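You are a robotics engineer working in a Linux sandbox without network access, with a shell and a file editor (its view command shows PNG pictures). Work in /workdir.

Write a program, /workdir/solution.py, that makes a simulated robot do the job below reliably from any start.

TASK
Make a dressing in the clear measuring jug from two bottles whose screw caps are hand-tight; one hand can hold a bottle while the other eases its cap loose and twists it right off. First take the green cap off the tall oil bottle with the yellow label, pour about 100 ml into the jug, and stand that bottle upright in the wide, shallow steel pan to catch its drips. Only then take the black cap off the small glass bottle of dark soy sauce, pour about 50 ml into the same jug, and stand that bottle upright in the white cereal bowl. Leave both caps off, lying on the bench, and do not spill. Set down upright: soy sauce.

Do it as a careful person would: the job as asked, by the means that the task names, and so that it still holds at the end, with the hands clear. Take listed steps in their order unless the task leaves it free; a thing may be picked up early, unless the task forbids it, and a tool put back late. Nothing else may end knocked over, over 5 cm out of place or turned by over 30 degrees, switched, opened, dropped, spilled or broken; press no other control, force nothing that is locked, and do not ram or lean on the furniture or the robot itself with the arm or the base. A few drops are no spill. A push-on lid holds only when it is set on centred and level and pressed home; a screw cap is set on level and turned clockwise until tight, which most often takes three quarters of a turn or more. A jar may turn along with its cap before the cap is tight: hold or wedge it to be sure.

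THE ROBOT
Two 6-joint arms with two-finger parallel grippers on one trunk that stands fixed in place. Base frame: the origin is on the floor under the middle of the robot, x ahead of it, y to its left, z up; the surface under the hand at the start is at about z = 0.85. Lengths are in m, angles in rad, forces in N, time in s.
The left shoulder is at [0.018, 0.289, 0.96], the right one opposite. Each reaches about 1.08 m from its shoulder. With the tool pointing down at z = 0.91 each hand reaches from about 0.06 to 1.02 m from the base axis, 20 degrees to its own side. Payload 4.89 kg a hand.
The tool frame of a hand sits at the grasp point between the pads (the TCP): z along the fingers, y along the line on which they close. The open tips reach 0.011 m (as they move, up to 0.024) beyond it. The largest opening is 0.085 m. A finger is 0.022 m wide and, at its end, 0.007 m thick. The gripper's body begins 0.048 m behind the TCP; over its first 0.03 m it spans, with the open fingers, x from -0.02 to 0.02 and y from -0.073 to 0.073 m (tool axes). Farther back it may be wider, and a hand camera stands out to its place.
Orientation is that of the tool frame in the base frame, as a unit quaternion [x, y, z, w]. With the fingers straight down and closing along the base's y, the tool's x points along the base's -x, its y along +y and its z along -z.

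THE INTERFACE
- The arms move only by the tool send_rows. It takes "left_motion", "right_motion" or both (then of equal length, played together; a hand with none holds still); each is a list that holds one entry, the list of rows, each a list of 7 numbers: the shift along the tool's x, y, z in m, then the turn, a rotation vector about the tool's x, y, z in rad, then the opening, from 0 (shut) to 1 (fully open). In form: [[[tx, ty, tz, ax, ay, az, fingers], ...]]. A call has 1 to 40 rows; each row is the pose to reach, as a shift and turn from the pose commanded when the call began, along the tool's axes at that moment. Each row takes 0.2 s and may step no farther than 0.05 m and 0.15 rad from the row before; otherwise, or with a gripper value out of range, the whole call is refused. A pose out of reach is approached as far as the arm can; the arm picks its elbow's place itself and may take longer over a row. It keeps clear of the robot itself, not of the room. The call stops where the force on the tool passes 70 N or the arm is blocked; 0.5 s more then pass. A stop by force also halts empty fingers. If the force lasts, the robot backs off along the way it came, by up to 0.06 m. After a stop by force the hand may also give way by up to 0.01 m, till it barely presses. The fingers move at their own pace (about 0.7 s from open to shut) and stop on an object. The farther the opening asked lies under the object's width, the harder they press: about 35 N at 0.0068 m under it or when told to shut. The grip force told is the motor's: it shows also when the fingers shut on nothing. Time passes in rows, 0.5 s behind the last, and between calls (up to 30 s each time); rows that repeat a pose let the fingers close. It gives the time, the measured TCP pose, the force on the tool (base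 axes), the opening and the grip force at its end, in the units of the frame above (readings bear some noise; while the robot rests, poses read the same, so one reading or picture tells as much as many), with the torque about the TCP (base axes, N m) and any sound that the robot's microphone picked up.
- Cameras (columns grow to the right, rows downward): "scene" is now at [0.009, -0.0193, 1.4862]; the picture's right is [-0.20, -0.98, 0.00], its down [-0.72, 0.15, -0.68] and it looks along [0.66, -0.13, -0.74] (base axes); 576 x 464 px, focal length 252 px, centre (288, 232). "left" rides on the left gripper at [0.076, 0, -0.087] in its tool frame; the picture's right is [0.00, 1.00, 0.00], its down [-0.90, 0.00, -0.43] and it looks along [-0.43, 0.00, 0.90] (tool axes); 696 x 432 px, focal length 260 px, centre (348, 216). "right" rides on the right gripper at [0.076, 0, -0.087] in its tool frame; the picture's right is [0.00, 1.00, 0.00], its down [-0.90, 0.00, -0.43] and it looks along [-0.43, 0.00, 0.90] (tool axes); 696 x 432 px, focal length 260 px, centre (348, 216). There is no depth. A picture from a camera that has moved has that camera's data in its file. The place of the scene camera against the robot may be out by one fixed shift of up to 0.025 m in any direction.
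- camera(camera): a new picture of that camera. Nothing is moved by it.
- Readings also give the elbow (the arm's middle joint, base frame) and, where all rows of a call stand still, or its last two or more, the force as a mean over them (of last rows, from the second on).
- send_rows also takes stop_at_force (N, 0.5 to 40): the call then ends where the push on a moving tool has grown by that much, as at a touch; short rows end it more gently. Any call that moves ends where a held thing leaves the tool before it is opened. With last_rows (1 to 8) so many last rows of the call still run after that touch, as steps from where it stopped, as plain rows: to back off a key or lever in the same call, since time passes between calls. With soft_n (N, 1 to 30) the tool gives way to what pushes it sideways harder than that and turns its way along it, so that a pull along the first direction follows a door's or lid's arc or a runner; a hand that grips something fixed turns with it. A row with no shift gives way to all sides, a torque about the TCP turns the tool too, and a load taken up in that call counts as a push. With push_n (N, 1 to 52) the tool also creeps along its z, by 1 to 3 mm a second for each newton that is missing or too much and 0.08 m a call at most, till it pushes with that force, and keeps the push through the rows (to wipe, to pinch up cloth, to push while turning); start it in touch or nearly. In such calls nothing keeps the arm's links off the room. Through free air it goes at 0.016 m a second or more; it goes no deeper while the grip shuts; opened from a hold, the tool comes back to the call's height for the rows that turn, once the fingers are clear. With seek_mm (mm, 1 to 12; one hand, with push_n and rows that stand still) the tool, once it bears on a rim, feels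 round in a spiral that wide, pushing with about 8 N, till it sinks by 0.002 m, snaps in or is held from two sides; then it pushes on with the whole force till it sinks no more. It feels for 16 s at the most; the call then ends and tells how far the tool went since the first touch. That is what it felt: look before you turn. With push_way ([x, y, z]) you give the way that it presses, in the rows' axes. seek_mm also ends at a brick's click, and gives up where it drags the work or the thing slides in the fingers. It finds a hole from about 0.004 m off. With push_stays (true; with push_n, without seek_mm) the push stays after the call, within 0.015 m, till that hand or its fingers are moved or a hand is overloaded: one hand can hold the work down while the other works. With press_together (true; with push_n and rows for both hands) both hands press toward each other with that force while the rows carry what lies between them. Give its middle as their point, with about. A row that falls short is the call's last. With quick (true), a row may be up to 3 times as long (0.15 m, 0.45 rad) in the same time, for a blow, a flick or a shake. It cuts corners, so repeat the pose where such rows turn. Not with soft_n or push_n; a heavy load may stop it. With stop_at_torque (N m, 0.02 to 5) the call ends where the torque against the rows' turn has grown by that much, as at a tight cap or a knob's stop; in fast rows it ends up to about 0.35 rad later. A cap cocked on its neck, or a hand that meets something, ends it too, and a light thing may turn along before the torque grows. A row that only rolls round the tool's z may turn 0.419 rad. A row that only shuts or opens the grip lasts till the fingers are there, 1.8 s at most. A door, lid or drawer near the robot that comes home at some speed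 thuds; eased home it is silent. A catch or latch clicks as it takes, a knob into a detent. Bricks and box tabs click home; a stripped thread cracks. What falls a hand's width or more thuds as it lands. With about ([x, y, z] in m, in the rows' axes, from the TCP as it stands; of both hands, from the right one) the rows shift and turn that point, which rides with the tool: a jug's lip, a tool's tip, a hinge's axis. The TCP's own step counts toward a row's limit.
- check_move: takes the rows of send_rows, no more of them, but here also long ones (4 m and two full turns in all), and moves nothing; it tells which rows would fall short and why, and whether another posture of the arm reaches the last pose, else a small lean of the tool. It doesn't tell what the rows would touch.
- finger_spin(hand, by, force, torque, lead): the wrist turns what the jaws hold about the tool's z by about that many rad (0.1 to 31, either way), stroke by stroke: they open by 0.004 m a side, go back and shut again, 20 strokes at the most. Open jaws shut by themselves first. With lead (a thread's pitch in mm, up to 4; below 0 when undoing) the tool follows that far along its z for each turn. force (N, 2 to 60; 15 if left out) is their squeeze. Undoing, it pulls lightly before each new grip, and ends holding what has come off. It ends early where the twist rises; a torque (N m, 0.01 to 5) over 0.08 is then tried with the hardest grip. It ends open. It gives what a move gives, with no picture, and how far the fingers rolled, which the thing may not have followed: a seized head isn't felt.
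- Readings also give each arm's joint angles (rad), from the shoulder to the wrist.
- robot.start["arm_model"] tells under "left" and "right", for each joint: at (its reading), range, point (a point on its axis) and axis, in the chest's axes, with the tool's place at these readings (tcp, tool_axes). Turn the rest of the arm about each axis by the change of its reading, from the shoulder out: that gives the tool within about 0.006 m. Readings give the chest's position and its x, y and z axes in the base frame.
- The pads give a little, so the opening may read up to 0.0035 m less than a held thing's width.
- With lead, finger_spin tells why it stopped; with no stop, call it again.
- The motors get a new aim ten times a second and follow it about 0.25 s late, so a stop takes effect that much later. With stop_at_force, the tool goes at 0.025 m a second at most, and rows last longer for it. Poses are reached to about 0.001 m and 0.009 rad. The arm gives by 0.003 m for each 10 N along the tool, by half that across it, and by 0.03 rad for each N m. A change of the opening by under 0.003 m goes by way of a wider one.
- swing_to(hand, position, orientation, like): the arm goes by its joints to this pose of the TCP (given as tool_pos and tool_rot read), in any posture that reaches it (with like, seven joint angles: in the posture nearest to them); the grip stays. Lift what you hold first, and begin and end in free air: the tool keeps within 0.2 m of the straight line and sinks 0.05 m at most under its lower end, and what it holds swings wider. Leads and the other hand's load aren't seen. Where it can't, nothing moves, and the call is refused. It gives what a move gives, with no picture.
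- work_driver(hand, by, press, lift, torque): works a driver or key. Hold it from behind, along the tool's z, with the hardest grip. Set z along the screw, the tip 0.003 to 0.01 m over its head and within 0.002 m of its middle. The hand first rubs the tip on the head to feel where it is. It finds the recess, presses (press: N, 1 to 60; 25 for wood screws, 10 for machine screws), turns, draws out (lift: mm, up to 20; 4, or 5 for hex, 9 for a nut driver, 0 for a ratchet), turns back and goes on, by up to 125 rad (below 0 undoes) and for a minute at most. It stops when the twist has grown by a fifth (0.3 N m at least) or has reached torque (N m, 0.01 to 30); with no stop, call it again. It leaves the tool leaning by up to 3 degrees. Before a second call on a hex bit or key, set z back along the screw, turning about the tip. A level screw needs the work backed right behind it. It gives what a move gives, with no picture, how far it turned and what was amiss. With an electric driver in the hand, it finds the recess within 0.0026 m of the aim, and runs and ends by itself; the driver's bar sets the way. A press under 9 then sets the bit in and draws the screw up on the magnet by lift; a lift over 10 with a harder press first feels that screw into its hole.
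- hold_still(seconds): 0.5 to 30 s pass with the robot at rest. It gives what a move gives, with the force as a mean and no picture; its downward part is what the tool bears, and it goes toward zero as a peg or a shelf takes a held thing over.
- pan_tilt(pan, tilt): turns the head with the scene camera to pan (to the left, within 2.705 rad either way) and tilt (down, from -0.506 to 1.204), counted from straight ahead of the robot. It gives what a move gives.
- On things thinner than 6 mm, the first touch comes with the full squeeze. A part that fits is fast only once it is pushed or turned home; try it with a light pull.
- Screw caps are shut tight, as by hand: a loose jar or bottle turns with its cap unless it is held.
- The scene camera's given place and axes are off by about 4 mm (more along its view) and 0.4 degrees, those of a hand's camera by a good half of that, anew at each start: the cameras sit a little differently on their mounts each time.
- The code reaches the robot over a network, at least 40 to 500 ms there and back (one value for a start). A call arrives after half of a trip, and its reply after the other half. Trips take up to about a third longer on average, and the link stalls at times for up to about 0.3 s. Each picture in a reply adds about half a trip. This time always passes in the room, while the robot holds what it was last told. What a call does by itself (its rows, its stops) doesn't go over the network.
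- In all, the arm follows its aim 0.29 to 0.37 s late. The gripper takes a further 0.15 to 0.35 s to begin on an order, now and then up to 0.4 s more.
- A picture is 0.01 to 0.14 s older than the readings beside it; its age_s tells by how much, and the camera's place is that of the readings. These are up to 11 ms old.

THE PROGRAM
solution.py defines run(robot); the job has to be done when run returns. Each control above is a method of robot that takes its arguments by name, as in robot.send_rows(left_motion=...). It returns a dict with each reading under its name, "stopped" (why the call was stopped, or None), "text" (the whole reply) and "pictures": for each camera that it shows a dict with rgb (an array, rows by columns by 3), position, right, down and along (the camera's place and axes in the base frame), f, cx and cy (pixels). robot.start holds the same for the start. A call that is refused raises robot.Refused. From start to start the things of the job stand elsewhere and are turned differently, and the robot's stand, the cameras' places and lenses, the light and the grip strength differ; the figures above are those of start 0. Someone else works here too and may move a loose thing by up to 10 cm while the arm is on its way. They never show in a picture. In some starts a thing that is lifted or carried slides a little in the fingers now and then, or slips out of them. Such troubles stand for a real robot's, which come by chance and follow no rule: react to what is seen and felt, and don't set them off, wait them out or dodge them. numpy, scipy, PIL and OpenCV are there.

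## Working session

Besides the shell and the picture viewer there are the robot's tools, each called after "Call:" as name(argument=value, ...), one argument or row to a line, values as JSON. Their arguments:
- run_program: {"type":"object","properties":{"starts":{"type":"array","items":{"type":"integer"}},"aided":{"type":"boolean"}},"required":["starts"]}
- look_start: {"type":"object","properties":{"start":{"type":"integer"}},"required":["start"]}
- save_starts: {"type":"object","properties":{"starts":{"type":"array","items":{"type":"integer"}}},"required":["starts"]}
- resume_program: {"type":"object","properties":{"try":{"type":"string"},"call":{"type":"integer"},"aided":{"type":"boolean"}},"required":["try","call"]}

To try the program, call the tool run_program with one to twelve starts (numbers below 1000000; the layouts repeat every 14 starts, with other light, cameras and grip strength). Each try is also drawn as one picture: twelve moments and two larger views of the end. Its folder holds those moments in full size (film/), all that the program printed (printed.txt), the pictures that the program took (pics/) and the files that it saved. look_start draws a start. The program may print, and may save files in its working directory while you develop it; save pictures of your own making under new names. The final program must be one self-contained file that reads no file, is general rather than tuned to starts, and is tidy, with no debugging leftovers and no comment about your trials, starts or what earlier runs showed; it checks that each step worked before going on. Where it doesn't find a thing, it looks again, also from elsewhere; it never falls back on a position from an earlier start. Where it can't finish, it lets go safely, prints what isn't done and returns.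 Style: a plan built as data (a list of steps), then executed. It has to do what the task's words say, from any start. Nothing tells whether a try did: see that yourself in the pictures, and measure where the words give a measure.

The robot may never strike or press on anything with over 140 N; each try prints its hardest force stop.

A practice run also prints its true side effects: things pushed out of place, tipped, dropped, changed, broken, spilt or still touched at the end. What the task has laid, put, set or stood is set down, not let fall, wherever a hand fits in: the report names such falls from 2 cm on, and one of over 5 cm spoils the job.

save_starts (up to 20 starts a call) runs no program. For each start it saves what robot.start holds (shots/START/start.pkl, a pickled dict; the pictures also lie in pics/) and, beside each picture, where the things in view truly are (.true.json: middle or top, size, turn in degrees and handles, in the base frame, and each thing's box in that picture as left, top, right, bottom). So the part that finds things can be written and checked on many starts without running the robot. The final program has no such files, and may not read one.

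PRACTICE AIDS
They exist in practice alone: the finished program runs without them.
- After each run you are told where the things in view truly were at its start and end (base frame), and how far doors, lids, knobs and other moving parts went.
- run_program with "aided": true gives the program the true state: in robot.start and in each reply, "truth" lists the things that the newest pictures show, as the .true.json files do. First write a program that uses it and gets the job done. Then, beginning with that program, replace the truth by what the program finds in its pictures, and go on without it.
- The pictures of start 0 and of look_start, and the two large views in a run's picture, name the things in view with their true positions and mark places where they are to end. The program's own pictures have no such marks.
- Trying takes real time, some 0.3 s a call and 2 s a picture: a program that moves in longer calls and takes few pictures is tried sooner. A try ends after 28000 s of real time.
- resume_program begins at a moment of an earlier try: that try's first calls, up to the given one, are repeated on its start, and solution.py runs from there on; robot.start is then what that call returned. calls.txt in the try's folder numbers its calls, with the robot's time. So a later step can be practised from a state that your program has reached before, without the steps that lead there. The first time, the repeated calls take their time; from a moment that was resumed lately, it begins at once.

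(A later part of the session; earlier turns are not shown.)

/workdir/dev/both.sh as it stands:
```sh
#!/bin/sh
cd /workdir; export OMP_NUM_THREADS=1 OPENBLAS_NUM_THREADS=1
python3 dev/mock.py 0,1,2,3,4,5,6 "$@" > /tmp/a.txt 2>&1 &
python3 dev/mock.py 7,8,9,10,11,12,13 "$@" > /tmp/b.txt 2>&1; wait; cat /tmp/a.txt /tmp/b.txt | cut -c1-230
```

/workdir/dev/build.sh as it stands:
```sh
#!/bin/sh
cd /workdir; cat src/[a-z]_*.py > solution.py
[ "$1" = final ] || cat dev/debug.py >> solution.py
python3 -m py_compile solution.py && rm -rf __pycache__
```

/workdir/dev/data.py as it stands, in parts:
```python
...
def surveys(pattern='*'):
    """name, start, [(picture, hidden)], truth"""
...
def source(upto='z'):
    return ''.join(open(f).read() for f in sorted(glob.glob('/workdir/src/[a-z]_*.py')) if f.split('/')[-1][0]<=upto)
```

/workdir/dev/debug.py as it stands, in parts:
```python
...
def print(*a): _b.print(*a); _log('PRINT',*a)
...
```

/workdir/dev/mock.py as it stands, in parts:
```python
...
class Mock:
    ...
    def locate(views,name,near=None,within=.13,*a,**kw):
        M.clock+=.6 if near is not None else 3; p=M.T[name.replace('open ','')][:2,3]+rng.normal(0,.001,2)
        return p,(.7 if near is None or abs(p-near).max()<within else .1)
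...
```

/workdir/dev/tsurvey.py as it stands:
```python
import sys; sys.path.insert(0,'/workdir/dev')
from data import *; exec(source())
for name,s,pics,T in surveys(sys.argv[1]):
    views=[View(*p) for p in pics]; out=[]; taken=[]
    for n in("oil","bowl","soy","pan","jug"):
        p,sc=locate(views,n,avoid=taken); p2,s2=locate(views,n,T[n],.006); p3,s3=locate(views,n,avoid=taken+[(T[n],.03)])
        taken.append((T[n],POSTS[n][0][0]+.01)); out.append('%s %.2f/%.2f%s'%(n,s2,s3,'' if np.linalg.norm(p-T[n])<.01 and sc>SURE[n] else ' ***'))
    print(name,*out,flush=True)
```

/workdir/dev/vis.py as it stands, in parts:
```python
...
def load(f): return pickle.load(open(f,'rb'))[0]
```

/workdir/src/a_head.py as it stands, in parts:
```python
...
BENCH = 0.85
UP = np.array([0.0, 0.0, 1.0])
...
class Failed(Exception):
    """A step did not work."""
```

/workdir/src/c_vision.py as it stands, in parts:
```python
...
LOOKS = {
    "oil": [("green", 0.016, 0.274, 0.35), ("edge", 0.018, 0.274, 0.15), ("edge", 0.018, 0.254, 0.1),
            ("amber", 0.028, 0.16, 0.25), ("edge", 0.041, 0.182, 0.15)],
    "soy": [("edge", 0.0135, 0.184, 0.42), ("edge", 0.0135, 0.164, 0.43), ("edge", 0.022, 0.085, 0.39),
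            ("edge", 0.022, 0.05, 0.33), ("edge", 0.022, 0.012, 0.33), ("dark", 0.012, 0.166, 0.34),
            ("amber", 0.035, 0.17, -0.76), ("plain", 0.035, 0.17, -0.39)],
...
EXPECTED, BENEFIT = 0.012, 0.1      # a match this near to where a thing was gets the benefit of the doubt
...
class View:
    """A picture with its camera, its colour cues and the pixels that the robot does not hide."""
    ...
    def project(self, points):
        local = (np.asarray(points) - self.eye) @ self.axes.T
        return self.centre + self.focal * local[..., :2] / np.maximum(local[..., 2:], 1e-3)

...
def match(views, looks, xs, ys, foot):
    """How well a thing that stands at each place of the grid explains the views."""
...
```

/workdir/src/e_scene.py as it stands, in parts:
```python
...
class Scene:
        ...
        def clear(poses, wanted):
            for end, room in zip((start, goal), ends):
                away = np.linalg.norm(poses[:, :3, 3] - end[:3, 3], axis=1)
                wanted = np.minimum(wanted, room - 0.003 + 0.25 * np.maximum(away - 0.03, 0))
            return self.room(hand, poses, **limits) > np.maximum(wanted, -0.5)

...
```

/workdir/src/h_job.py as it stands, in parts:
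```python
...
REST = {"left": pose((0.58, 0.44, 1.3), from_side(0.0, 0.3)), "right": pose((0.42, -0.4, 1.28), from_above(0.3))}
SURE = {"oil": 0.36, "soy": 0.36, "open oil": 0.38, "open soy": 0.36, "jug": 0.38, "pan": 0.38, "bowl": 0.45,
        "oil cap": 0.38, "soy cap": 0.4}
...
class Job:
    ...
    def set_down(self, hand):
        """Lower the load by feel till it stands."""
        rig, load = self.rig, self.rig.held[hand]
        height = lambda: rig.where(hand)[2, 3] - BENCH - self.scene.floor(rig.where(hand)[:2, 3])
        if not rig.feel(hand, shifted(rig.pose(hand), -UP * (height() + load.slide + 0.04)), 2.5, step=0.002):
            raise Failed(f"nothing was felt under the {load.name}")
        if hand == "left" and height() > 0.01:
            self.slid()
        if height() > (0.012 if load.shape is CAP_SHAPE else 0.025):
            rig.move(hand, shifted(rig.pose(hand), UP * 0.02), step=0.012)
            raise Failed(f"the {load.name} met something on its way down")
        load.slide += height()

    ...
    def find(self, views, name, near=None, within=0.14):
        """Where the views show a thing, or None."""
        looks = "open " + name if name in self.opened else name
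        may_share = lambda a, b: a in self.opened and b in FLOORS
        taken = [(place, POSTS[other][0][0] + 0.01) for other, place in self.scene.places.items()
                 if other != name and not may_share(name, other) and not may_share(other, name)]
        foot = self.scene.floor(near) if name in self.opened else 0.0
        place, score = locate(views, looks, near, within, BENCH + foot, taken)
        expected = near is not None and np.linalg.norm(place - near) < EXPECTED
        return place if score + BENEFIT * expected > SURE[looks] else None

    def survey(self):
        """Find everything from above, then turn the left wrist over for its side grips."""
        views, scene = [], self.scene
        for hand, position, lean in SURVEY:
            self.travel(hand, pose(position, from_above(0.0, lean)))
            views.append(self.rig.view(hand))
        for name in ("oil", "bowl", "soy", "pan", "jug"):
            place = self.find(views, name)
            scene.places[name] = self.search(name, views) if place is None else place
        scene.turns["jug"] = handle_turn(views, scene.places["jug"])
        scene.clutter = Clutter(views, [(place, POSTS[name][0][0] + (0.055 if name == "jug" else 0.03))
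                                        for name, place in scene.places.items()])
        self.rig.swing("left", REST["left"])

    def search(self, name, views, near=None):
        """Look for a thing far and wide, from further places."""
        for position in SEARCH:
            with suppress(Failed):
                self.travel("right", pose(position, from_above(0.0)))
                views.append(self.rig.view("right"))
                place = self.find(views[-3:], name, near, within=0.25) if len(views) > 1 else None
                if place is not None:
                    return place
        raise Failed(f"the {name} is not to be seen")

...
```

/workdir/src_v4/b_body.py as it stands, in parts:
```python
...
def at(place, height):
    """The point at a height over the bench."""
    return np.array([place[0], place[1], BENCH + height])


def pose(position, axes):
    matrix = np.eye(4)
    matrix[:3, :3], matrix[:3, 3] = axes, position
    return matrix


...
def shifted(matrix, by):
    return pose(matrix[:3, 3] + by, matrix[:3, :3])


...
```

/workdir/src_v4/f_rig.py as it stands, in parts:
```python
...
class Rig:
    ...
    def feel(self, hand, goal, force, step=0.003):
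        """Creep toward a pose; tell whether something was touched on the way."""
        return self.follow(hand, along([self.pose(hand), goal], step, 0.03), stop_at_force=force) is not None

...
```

```bash
cd /workdir/runs && head -22 015_start67/log.txt | grep -v route | cut -c1-150; grep -h " down " 015_*/log.txt | awk '{print $4,$NF}' | sort | uniq -c | tr '\n' ';'; echo; grep -h "locate" 015_*/log.txt | python3 -c "
import sys,re,numpy as np,collections
D=collections.defaultdict(list)
for l in sys.stdin:
    m=re.search(r'locate (.*?) (\d+) \[.*?\] (-?[\d.]+) err \[(.*?)\]',l)
    if m: D[m[1],m[2]=='6'].append((float(m[3]),np.hypot(*map(float,m[4].split()))))
for k in sorted(D):
    A=np.array(D[k]); print(k,len(A),np.percentile(A[:,0],[0,10,50]).round(2),np.percentile(A[:,1],[50,90,100]).round(1))
"; grep -h "flats\|handle" 015_*/log.txt | awk '{print $3,$NF}' | tr '\n' ';'
```

```text
   0.0 #0 variant 1
   0.0 #0 STEP find the things
  17.4 #12    locate oil 6 [ 0.512 -0.026] 0.53 err [-0.5  3.5] 2.3s
  17.4 #12    locate bowl 6 [ 0.661 -0.194] 0.65 err [-1.  4.] 2.2s
  17.4 #12    locate soy 6 [0.479 0.229] 0.29 err [-1.  -3.5] 3.2s
  17.4 #12   > search
  27.9 #14    locate soy 3 [ 0.65  -0.458] 0.30 err [ 170. -690.] 2.4s
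  33.8 #16    locate soy 3 [0.479 0.236] 0.38 err [-1.  4.] 2.6s
  33.8 #16    locate pan 8 [0.817 0.121] 0.47 err [-1.  0.] 2.7s
  33.8 #16    locate jug 8 [ 0.474 -0.276] 0.62 err [-1.   5.7] 2.9s
  33.8 #16    handle 278 err -1
  46.6 #17 STEP mislead oil
  46.6 #17   > mislead oil [ 0.512 -0.026] -> [ 0.516 -0.074]
  46.6 #17 STEP take the green cap off the oil bottle
     12 oil -0;      2 oil -1;     15 oil 0;     13 oil 1;      1 oil 14;      2 oil 5;      1 oil 8;     14 soy -0;     19 soy 0;      2 soy 1;     12 soy 2;      1 soy 20;      1 soy 24;      1 soy 3;      1 soy 6;
('bowl', False) 40 [0.43 0.53 0.76] [1.6 4.  4.4]
('bowl', True) 12 [0.65 0.66 0.71] [2.5 3.6 4.1]
('jug', False) 57 [0.37 0.44 0.5 ] [2.2 4.  6. ]
('jug', True) 11 [0.52 0.57 0.59] [2.5 3.6 3.7]
('oil', False) 57 [0.5  0.53 0.56] [1.8 2.8 4.3]
('oil', True) 12 [0.52 0.53 0.57] [2.3 4.2 5.4]
('oil cap', False) 12 [0.83 0.83 0.84] [1.6 3.2 3.6]
('open oil', False) 31 [0.4  0.46 0.68] [3.7 6.7 8.3]
('open soy', False) 57 [0.41 0.44 0.52] [2.  2.9 4.7]
('pan', False) 45 [0.46 0.51 0.56] [ 5.  10.7 13.4]
('pan', True) 11 [0.38 0.42 0.5 ] [4.2 7.3 9.2]
('soy', False) 59 [0.3  0.56 0.62] [  1.7   3.4 710.6]
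('soy', True) 12 [0.29 0.4  0.52] [2.8 3.8 5. ]
('soy cap', False) 12 [0.68 0.72 0.76] [2.6 4.4 5.1]
handle -1;flats 2;handle 0;flats 1;handle 1;flats 0;handle 0;flats -1;handle -1;flats 1;handle 0;flats 1;flats -5;handle 0;flats 2;handle -1;flats 1;flats 1;handle 0;flats -1;handle 1;flats 1;handle -1;flats -1;handle -1;flats 0;
```

View /workdir/runs/015_start59/film.png

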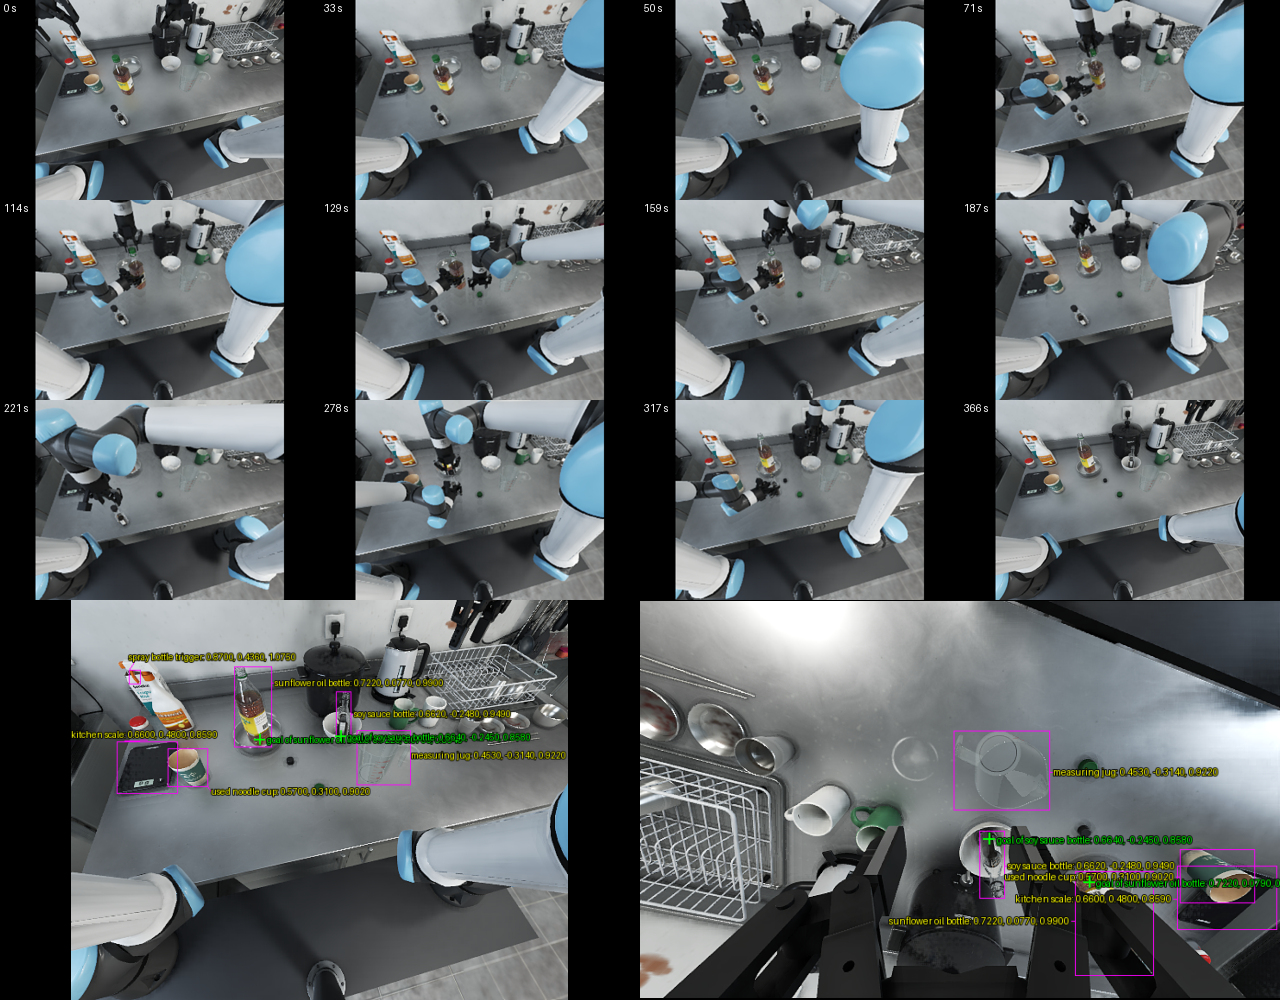

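```bash
cd /workdir && cat > /tmp/t.py <<'E'
import sys; sys.path.insert(0,'/workdir/dev')
from data import *; exec(source())
rows=[]
for pat in('015_start67','014_start53','014_start42','013_start29','015_start58'):
  for name,s,pics,T in surveys(pat):
    views=[View(*p) for p in pics]; c,sc=locate(views,'soy',T['soy'],.006); xs,ys=(np.arange(q-.06,q+.0601,.001) for q in c)
    print(name,c,'%.2f'%sc,[round(float(match(views,[l[:3]+(1,)],xs,ys,BENCH)[60,60]),2) for l in LOOKS['soy']])
    row=[]
    for i,v in enumerate(views):
        uv=v.project(at(c,.1)); 
        if not(0<uv[0]<696 and 0<uv[1]<432): continue
        print(' view',i,uv.round(),[round(float(match([v],[l[:3]+(1,)],xs,ys,BENCH)[60,60]),2) for l in LOOKS['soy']])
        im=v.rgb.clip(0,255); im=(im*(0.6+0.4*v.clear[...,None])).astype('uint8'); im=np.pad(im,((80,80),(80,80),(0,0))); x,y=uv.astype(int); row.append(cv2.resize(im[y+20:y+140,x+10:x+150],None,fx=1.8,fy=1.8))
    rows.append(np.hstack((row+[0*row[0]]*5)[:5]))
cv2.imwrite('/workdir/m.png',np.vstack(rows)[...,::-1]); print(LOOKS['soy'])
E
python3 /tmp/t.py
```

```text
015_start67 [0.479  0.2285] 0.29 [0.37, 0.17, 0.23, 0.21, 0.16, 0.68, 0.06, 0.75]
 view 0 [607. 205.] [0.07, -0.16, 0.06, 0.16, 0.1, 0.61, 0.22, 0.64]
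 view 1 [362. 219.] [0.58, 0.41, 0.37, 0.35, 0.26, 0.82, 0.0, 0.84]
 view 2 [160. 103.] [0.61, 0.45, 0.45, 0.28, 0.35, 0.82, 0.02, 0.88]
 view 3 [503. 154.] [0.29, 0.03, 0.11, 0.15, 0.21, 0.63, 0.02, 0.8]
014_start53 [0.4775 0.232 ] 0.41 [0.34, 0.38, 0.24, 0.17, 0.11, 0.82, 0.06, 0.76]
 view 0 [611. 205.] [0.07, 0.3, 0.15, 0.04, 0.03, 0.89, 0.23, 0.65]
 view 1 [364. 218.] [0.61, 0.48, 0.31, 0.32, 0.07, 0.85, 0.01, 0.84]
 view 2 [164. 102.] [0.34, 0.4, 0.18, 0.17, 0.18, 0.83, 0.0, 0.89]
 view 3 [503. 151.] [0.43, 0.44, 0.38, 0.21, 0.13, 0.89, 0.03, 0.8]
014_start42 [0.554 0.14 ] 0.38 [0.36, 0.3, 0.28, 0.09, 0.21, 0.77, 0.02, 0.81]
 view 0 [549. 238.] [0.33, 0.25, 0.33, 0.02, 0.35, 0.85, 0.0, 0.87]
 view 1 [319. 251.] [0.21, 0.39, 0.25, 0.09, 0.08, 0.76, 0.0, 0.89]
 view 2 [127. 149.] [0.35, 0.31, 0.2, 0.14, 0.14, 0.75, 0.06, 0.83]
 view 3 [445. 192.] [0.62, 0.45, 0.4, 0.13, 0.25, 0.87, 0.0, 0.89]
 view 4 [650.  74.] [-0.0, -0.15, 0.26, 0.07, 0.26, 0.23, 0.03, 0.37]
013_start29 [0.448 0.173] 0.45 [0.38, 0.28, 0.36, 0.22, 0.3, 0.73, 0.02, 0.83]
 view 0 [586. 190.] [0.28, 0.33, 0.38, 0.13, 0.34, 0.86, 0.0, 0.89]
 view 1 [334. 204.] [0.15, 0.12, 0.35, 0.4, 0.02, 0.64, 0.07, 0.84]
 view 2 [120.  82.] [0.63, 0.46, 0.39, 0.11, 0.45, 0.73, 0.0, 0.89]
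 view 3 [474. 133.] [0.56, 0.28, 0.39, 0.23, 0.37, 0.86, 0.0, 0.89]
015_start58 [0.3575 0.232 ] 0.51 [0.52, 0.34, 0.24, 0.27, 0.23, 0.71, 0.0, 0.81]
 view 0 [642. 139.] [0.18, 0.56, 0.26, 0.14, 0.12, 0.86, 0.0, 0.83]
 view 1 [365. 157.] [0.71, 0.18, 0.32, 0.38, 0.54, 0.69, 0.0, 0.89]
 view 2 [134.   9.] [0.45, 0.1, 0.25, 0.31, 0.21, 0.67, 0.0, 0.79]
 view 3 [524.  73.] [0.59, 0.51, 0.18, 0.31, 0.12, 0.77, 0.0, 0.89]
[('edge', 0.0135, 0.184, 0.42), ('edge', 0.0135, 0.164, 0.43), ('edge', 0.022, 0.085, 0.39), ('edge', 0.022, 0.05, 0.33), ('edge', 0.022, 0.012, 0.33), ('dark', 0.012, 0.166, 0.34), ('amber', 0.035, 0.17, -0.76), ('plain', 0.035, 0.17, -0.39)]
```

View /workdir/m.png

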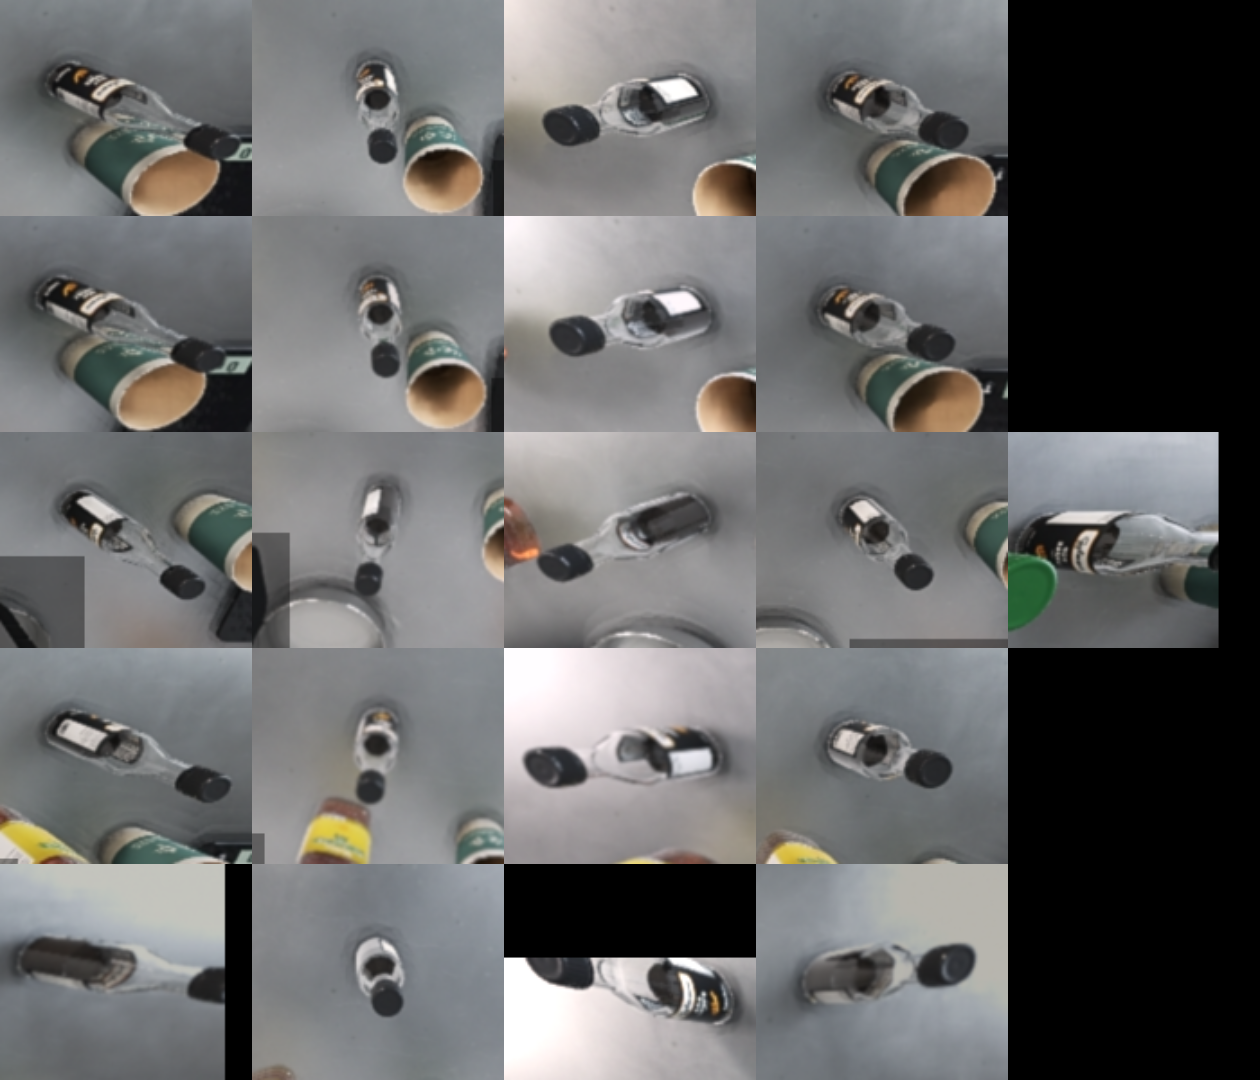

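```bash
cd /workdir && python3 - <<'E'
def sub(f,a,b,n=1):
    s=open(f).read(); assert s.count(a)==n,(f,a,s.count(a))
    open(f,'w').write(s.replace(a,b))
J='src/h_job.py'
sub(J,'''SURE = {"oil": 0.36''','''# The scores from which a match is believed: in the many views of the survey, and in a few views near a known place.
SURE_IN_SURVEY = {"oil": 0.42, "bowl": 0.48, "soy": 0.26, "pan": 0.3, "jug": 0.43}
SURE = {"oil": 0.36''')
sub(J,'''        expected = near is not None and np.linalg.norm(place - near) < EXPECTED
        return place if score + BENEFIT * expected > SURE[looks] else None
''','''        if near is None:
            return place if score > SURE_IN_SURVEY[name] else None
        return place if score + BENEFIT * (np.linalg.norm(place - near) < EXPECTED) > SURE[looks] else None
''')
sub(J,'''for name in ("oil", "bowl", "soy", "pan", "jug"):''','for name in SURE_IN_SURVEY:')
sub(J,'''                place = self.find(views[-3:], name, near, within=0.25) if len(views) > 1 else None
                if place is not None:
''','''                place = self.find(views if near is None else views[-3:], name, near, within=0.25)
                if place is not None and len(views) > 1:
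''')
sub(J,'''        """Lower the load by feel till it stands."""''','''        """Lower the load by feel till it stands. An early touch counts only when it comes again at that height."""''')
sub(J,'''        if not rig.feel(hand, shifted(rig.pose(hand), -UP * (height() + load.slide + 0.04)), 2.5, step=0.002):
            raise Failed(f"nothing was felt under the {load.name}")
''','''        touched = np.inf
        while touched > 0.005:
            if not rig.feel(hand, shifted(rig.pose(hand), -UP * (height() + load.slide + 0.04)), 2.5, step=0.002):
                raise Failed(f"nothing was felt under the {load.name}")
            if height() > touched - 0.003:
                break
            touched = height()
''')
E
sed -i "s/sc>SURE\[n\]/sc>SURE_IN_SURVEY[n]/" dev/tsurvey.py
export OMP_NUM_THREADS=1 OPENBLAS_NUM_THREADS=1; (python3 dev/tsurvey.py '01[35]_start[25]*' > /tmp/s1.txt; python3 dev/tsurvey.py '013_start3*' >> /tmp/s1.txt) & (python3 dev/tsurvey.py '014_*' > /tmp/s2.txt; python3 dev/tsurvey.py '015_start6*' >> /tmp/s2.txt); wait; cat /tmp/s1.txt /tmp/s2.txt | python3 -c "
import sys,re,numpy as np
L=sys.stdin.read(); print([l for l in L.split('\n') if '***' in l])
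for n in('oil','bowl','soy','pan','jug'):
    A=np.array(re.findall(n+r' ([\d.]+)/([\d.]+)',L),float); print(n,len(A),'true',np.sort(A[:,0])[:4],'wrong',np.sort(A[:,1])[-4:],'least lead %.2f'%(A[:,0]-A[:,1]).min())
"; grep -h -B3 " down soy .* slide 2[04]" runs/015_*/log.txt | cut -c1-150
```

```text
['013_start38 oil 0.60/0.30 bowl 0.76/0.37 soy 0.58/0.10 pan 0.46/0.26 *** jug 0.62/0.37', '014_start46 oil 0.58/0.29 bowl 0.67/0.34 soy 0.46/0.17 pan 0.45/0.22 *** jug 0.51/0.33']
oil 36 true [0.5  0.51 0.52 0.53] wrong [0.34 0.34 0.35 0.35] least lead 0.19
bowl 36 true [0.59 0.64 0.65 0.65] wrong [0.39 0.4  0.4  0.4 ] least lead 0.25
soy 36 true [0.29 0.38 0.39 0.4 ] wrong [0.18 0.19 0.2  0.22] least lead 0.16
pan 36 true [0.32 0.38 0.42 0.43] wrong [0.26 0.27 0.27 0.28] least lead 0.16
jug 36 true [0.5  0.51 0.52 0.52] wrong [0.41 0.41 0.42 0.44] least lead 0.12
 397.1 #164    stop send_rows left [0.5494, 0.1511, 0.954] [0.1, -0.5, -0.3] 0.0446 stopped in row 8 (left hand): TOUCH 
 397.1 #165    inhand left soy [-12.  -0.   3.] tilt 0 model 0 gap 0.0446 z 0.954
 397.1 #165    sag 22
 397.1 #165    down soy [0.55  0.152 0.85 ] slide 20
--
 501.6 #216    sag 26
 501.6 #216    route left [0.524 0.225 0.988] 1 top 0.99 room 0.068 0.0s
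 508.4 #218    stop send_rows left [0.5249, 0.2252, 0.959] [0.4, 0.1, -0.1] 0.0438 stopped in row 17 (left hand): TOUCH 
 508.4 #218    down soy [0.526 0.225 0.85 ] slide 24
```

```bash
cd /workdir && sh dev/build.sh final && wc -l solution.py && awk 'length>120{print FILENAME": "FNR": "length}' solution.py; python3 -m pyflakes solution.py 2>&1 | head; python3 - <<'E'
import ast,re,collections
s=open('/workdir/solution.py').read(); t=ast.parse(s)
names=collections.Counter(re.findall(r'[A-Za-z_]\w*',s))
for n in ast.walk(t):
    if isinstance(n,(ast.FunctionDef,ast.ClassDef)) and names[n.name]<2: print('unused',n.name)
    if isinstance(n,ast.Assign):
        for x in ast.walk(n.targets[0]):
            if isinstance(x,ast.Name) and names[x.id]<2: print('unused',x.id)
    if isinstance(n,ast.FunctionDef):
        used={x.id for x in ast.walk(n) if isinstance(x,ast.Name) and isinstance(x.ctx,ast.Load)}
        for a in n.args.args:
            if a.arg not in used and a.arg!='self': print('unused arg',n.name,a.arg)
        for x in ast.walk(n):
            if isinstance(x,ast.Name) and isinstance(x.ctx,ast.Store) and x.id not in used and x.id!='_': print('unused local',n.name,x.id)
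E
grep -n "#" solution.py | cut -c1-170; grep -n "open(\|pickle\|truth" solution.py; sh dev/both.sh "[3]" 1 | cut -c1-140;  TROUBLE=1.5 sh dev/both.sh "[4]" 0 | cut -c1-200
```

```text
1477 solution.py
solution.py: 676: 121
python3.13: No module named pyflakes
29:# ---------------------------------------------------------------- poses and the robot's body
209:# ---------------------------------------------------------------- vision
211:# What a thing looks like: (cue, radius, height over its foot, weight). An "edge" is a level
212:# circle seen as an outline, any other cue a level disc of that colour.
234:# Curves (x, y, z in mm; x points away from the holding hand) on the left half of a held bottle.
241:EXPECTED, BENEFIT = 0.012, 0.1      # a match this near to where a thing was gets the benefit of the doubt
448:# ---------------------------------------------------------------- the things and the room between them
457:    profile: tuple          # (height, radius) of balls that cover it
458:    mouth: float            # height of the open mouth
463:    dip: float              # how far the holding hand points down
464:    most_slide: float       # after sliding down farther in the hand it is gripped anew
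465:    density: float          # g per ml
467:    ease: float             # ml a second that run out with 1 ml standing over the lip
468:    first_tilt: float       # degrees; nothing runs out yet, even of a somewhat fuller bottle
494:# Upright posts (radius, height) that cover each thing where it stands.
507:# Posts (reach from the jug's middle, radius, height), for a jug whose turn is known and for one that has been moved.
511:LOW = 0.012                 # a bottle that hangs by its top is carried this high over the bench
521:    shape: np.ndarray       # balls that cover it, in its own axes
522:    grip: np.ndarray        # its pose in the tool's axes when it was gripped
523:    slide: float = 0.0      # how far it has slid down since
807:# ---------------------------------------------------------------- the robot's controls
820:        self.dropped = {}           # over which place each lost load left the hand
912:# ---------------------------------------------------------------- dosing by weight
922:    NOISE = 0.17        # N, of a one-second mean
966:# ---------------------------------------------------------------- the steps
972:# The scores from which a match is believed: in the many views of the survey, and in a few views near a known place.
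976:LEAST_ROOM = {"pan": 0.004, "bowl": 0.016}      # with less, the right hand brings the bottle to the dish
977:POURING_ROUNDS = ((0.0, 2), (0.85, 2), (0.98, 1), (0.98, 1))    # (share to pour up to, long weighings after it)
989:        self.aimed = None       # while pouring: the function from the bottle's tilt to the tool pose
991:    # -- getting about
1047:    # -- looking
1153:    # -- taking hold and letting go
1247:    # -- caps
1275:    # -- pouring
1339:    # -- putting away
1398:    # -- after a failed step
1435:    vital: bool = True      # whether the steps after it depend on it
0 3 pan OK 937s cpu 8 ml 99 44  room 0.030 oil>57,-9/-22(L0)1s r21 oilcap@35,-15 lift88/65 p27/17 p27/17 soy>55,14/0(L0)1s r30 soycap@60,0 l
1 3 oil OK 1022s cpu 9 ml 101 50  room 0.030 oil>66,-1/10(L14)1s r33 oilcap@38,-20 lift88/75 p3/53 p3/53 soy>51,17/0(L0)1s r35 soycap@63,8 l
2 3 jug OK 1052s cpu 8 ml 99 49  room 0.033 oil>60,2/0(L0)1s r34 oilcap@48,-15 lift88/65 p-3/56 p-3/56 soy>51,17/0(L0)1s r35 soycap@63,8 lif
3 3 soy OK 963s cpu 8 ml 99 48  room 0.031 oil>57,-7/0(L0)1s r34 oilcap@53,-45 lift88/65 p12/66 p12/66 soy>42,-1/-30(L0)1s r34 soycap@43,-15
4 3 bowl OK 997s cpu 10 ml 103 53  room 0.035 oil>60,8/10(L0)1s r35 oilcap@63,-10 lift88/65 p21/56 p21/56 soy>51,23/10(L14)1s r32 soycap@60,
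5 3 bowl OK 940s cpu 7 ml 95 49  room 0.035 oil>57,2/-10(L0)1s r26 oilcap@35,-10 lift88/65 p15/50 p15/50 soy>51,23/10(L0)1s r35 soycap@55,8 
6 3 oil OK 963s cpu 8 ml 103 51  room 0.032 oil>54,5/-20(L0)1s r30 oilcap@38,-7 lift88/65 p6/53 p6/53 soy>51,23/10(L14)1s r32 soycap@60,13 l
7 3 pan OK 941s cpu 9 ml 105 51  room 0.034 oil>66,-1/0(L0)1s r33 oilcap@35,-15 lift88/65 p21/60 p21/60 soy>51,14/0(L0)1s r37 soycap@60,3 li
8 3 pan OK 924s cpu 8 ml 102 48  room 0.031 oil>63,5/10(L14)1s r30 oilcap@40,-15 lift88/65 p33/50 p33/50 soy>51,23/10(L0)1s r32 soycap@60,13
9 3 jug OK 980s cpu 8 ml 97 49  room 0.031 oil>60,5/10(L0)1s r33 oilcap@60,-15 lift88/65 p3/49 p3/49 soy>51,23/10(L0)1s r32 soycap@60,13 lif
10 3 jug OK 993s cpu 8 ml 101 50  room 0.031 oil>60,5/10(L0)1s r37 oilcap@55,-37 lift88/65 p9/52 p9/52 soy>51,23/10(L0)1s r32 soycap@60,13 l
11 3 oil OK 987s cpu 9 ml 99 47  room 0.035 oil>48,-1/-30(L0)1s r33 oilcap@35,-15 lift88/65 p15/55 p15/55 soy>48,23/10(L0)1s r36 soycap@58,1
12 3 bowl OK 956s cpu 8 ml 102 48  room 0.030 oil>66,2/-40(L0)1s r36 oilcap@40,3 lift88/65 p-0/50 p-0/50 soy>51,17/0(L0)1s r35 soycap@63,8 l
13 3 bowl OK 966s cpu 8 ml 100 50  room 0.030 oil>48,5/-20(L0)1s r39 oilcap@63,-7 lift98/75 p-18/45 p-18/45 soy>51,23/10(L0)1s r32 soycap@60
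0 4 OK 1034s cpu 8 ml 99 52  room 0.036 slideo13 slideo13 slideo13 slideo5 slides5
1 4 OK 989s cpu 7 ml 103 50  room 0.036 capslip movejug@497>42,-25 capslip slides5 the oil cap has slipped out of the right hand; the soy cap has slipped out of the right hand;
2 4 OK 952s cpu 8 ml 97 50  room 0.035 capslip movesoy@132>33,16 slideo13 slideo8 capslip the oil cap has slipped out of the right hand; the soy cap has slipped out of the right hand;
3 4 OK 967s cpu 8 ml 99 48  room 0.031 slides8
4 4 OK 972s cpu 8 ml 101 47  room 0.034
5 4 OK 1024s cpu 8 ml 97 49  room 0.031 slideo13 slideo5 capslip slides8 the soy cap has slipped out of the right hand;
6 4 OK 987s cpu 8 ml 102 48  room 0.038 movejug@577>47,-10 capslip the soy cap has slipped out of the right hand;
7 4 OK 955s cpu 8 ml 100 55  room 0.034 slideo6 slides6 slides6
8 4 OK 925s cpu 7 ml 101 52  room 0.031 capslip slides13 the oil cap has slipped out of the right hand;
9 4 OK 946s cpu 8 ml 98 50  room 0.030 slides13
10 4 OK 989s cpu 8 ml 101 51  room 0.033 capslip slides13 slides8 the oil cap has slipped out of the right hand;
11 4 OK 945s cpu 9 ml 100 47  room 0.035 slideo13 movejug@562>41,-24 slides13
12 4 OK 988s cpu 7 ml 103 46  room 0.034 slideo6 slideo5 slides4
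13 4 OK 1036s cpu 8 ml 103 51  room 0.033 movebowl@90>68,-31 movejug@459>46,-9 slides5 slides5
```

```bash
cd /workdir && sed -i "s/\"\"\"How the right hand brings a bottle to the left: its grip, the bottle's pose on arrival, the left's heading.\"\"\"/\"\"\"How the right hand brings a bottle to the left: its grip, the bottle's last pose, the left's heading.\"\"\"/" src/e_scene.py && sh dev/build.sh final && awk 'length>120' solution.py; cp solution.py final_v5.py; rm -rf src_v5; cp -r src src_v5; md5sum solution.py; tail -45 solution.py
```

```text
a5ae3b25d85e9b71e52bd9f819fcc5ec  solution.py
    action: Callable
    arguments: tuple = ()
    vital: bool = True      # whether the steps after it depend on it


PLAN = [
    Step("find the things", Job.survey),
    Step("take the green cap off the oil bottle", Job.uncap, (OIL,)),
    Step("lay the green cap on the bench", Job.lay_cap, (OIL,), vital=False),
    Step("pour 100 ml of oil into the jug", Job.pour, (OIL, 100)),
    Step("stand the oil bottle in the pan", Job.stand, (OIL, "pan")),
    Step("take the black cap off the soy sauce bottle", Job.uncap, (SOY,)),
    Step("lay the black cap on the bench", Job.lay_cap, (SOY,), vital=False),
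    Step("pour 50 ml of soy sauce into the jug", Job.pour, (SOY, 50)),
    Step("stand the soy sauce bottle in the bowl", Job.stand, (SOY, "bowl")),
    Step("take the hands away", Job.rest),
]


def attempt(job, step):
    """Do a step, trying again after trouble; tell whether it is done."""
    for _ in range(4 if step.vital else 2):
        try:
            step.action(job, *step.arguments)
            return True
        except Failed as trouble:
            print(f"{step.title}: {trouble}")
        for _ in range(2):
            with suppress(Failed):
                job.recover()
                break
    return False


def run(robot):
    job, undone = Job(robot), []
    for number, step in enumerate(PLAN):
        if attempt(job, step):
            continue
        if step.vital or job.rig.held["right"]:
            undone += PLAN[number:]
            job.give_up()
            break
        undone.append(step)
    print("not done: " + "; ".join(step.title for step in undone) if undone else "the dressing is made")
```

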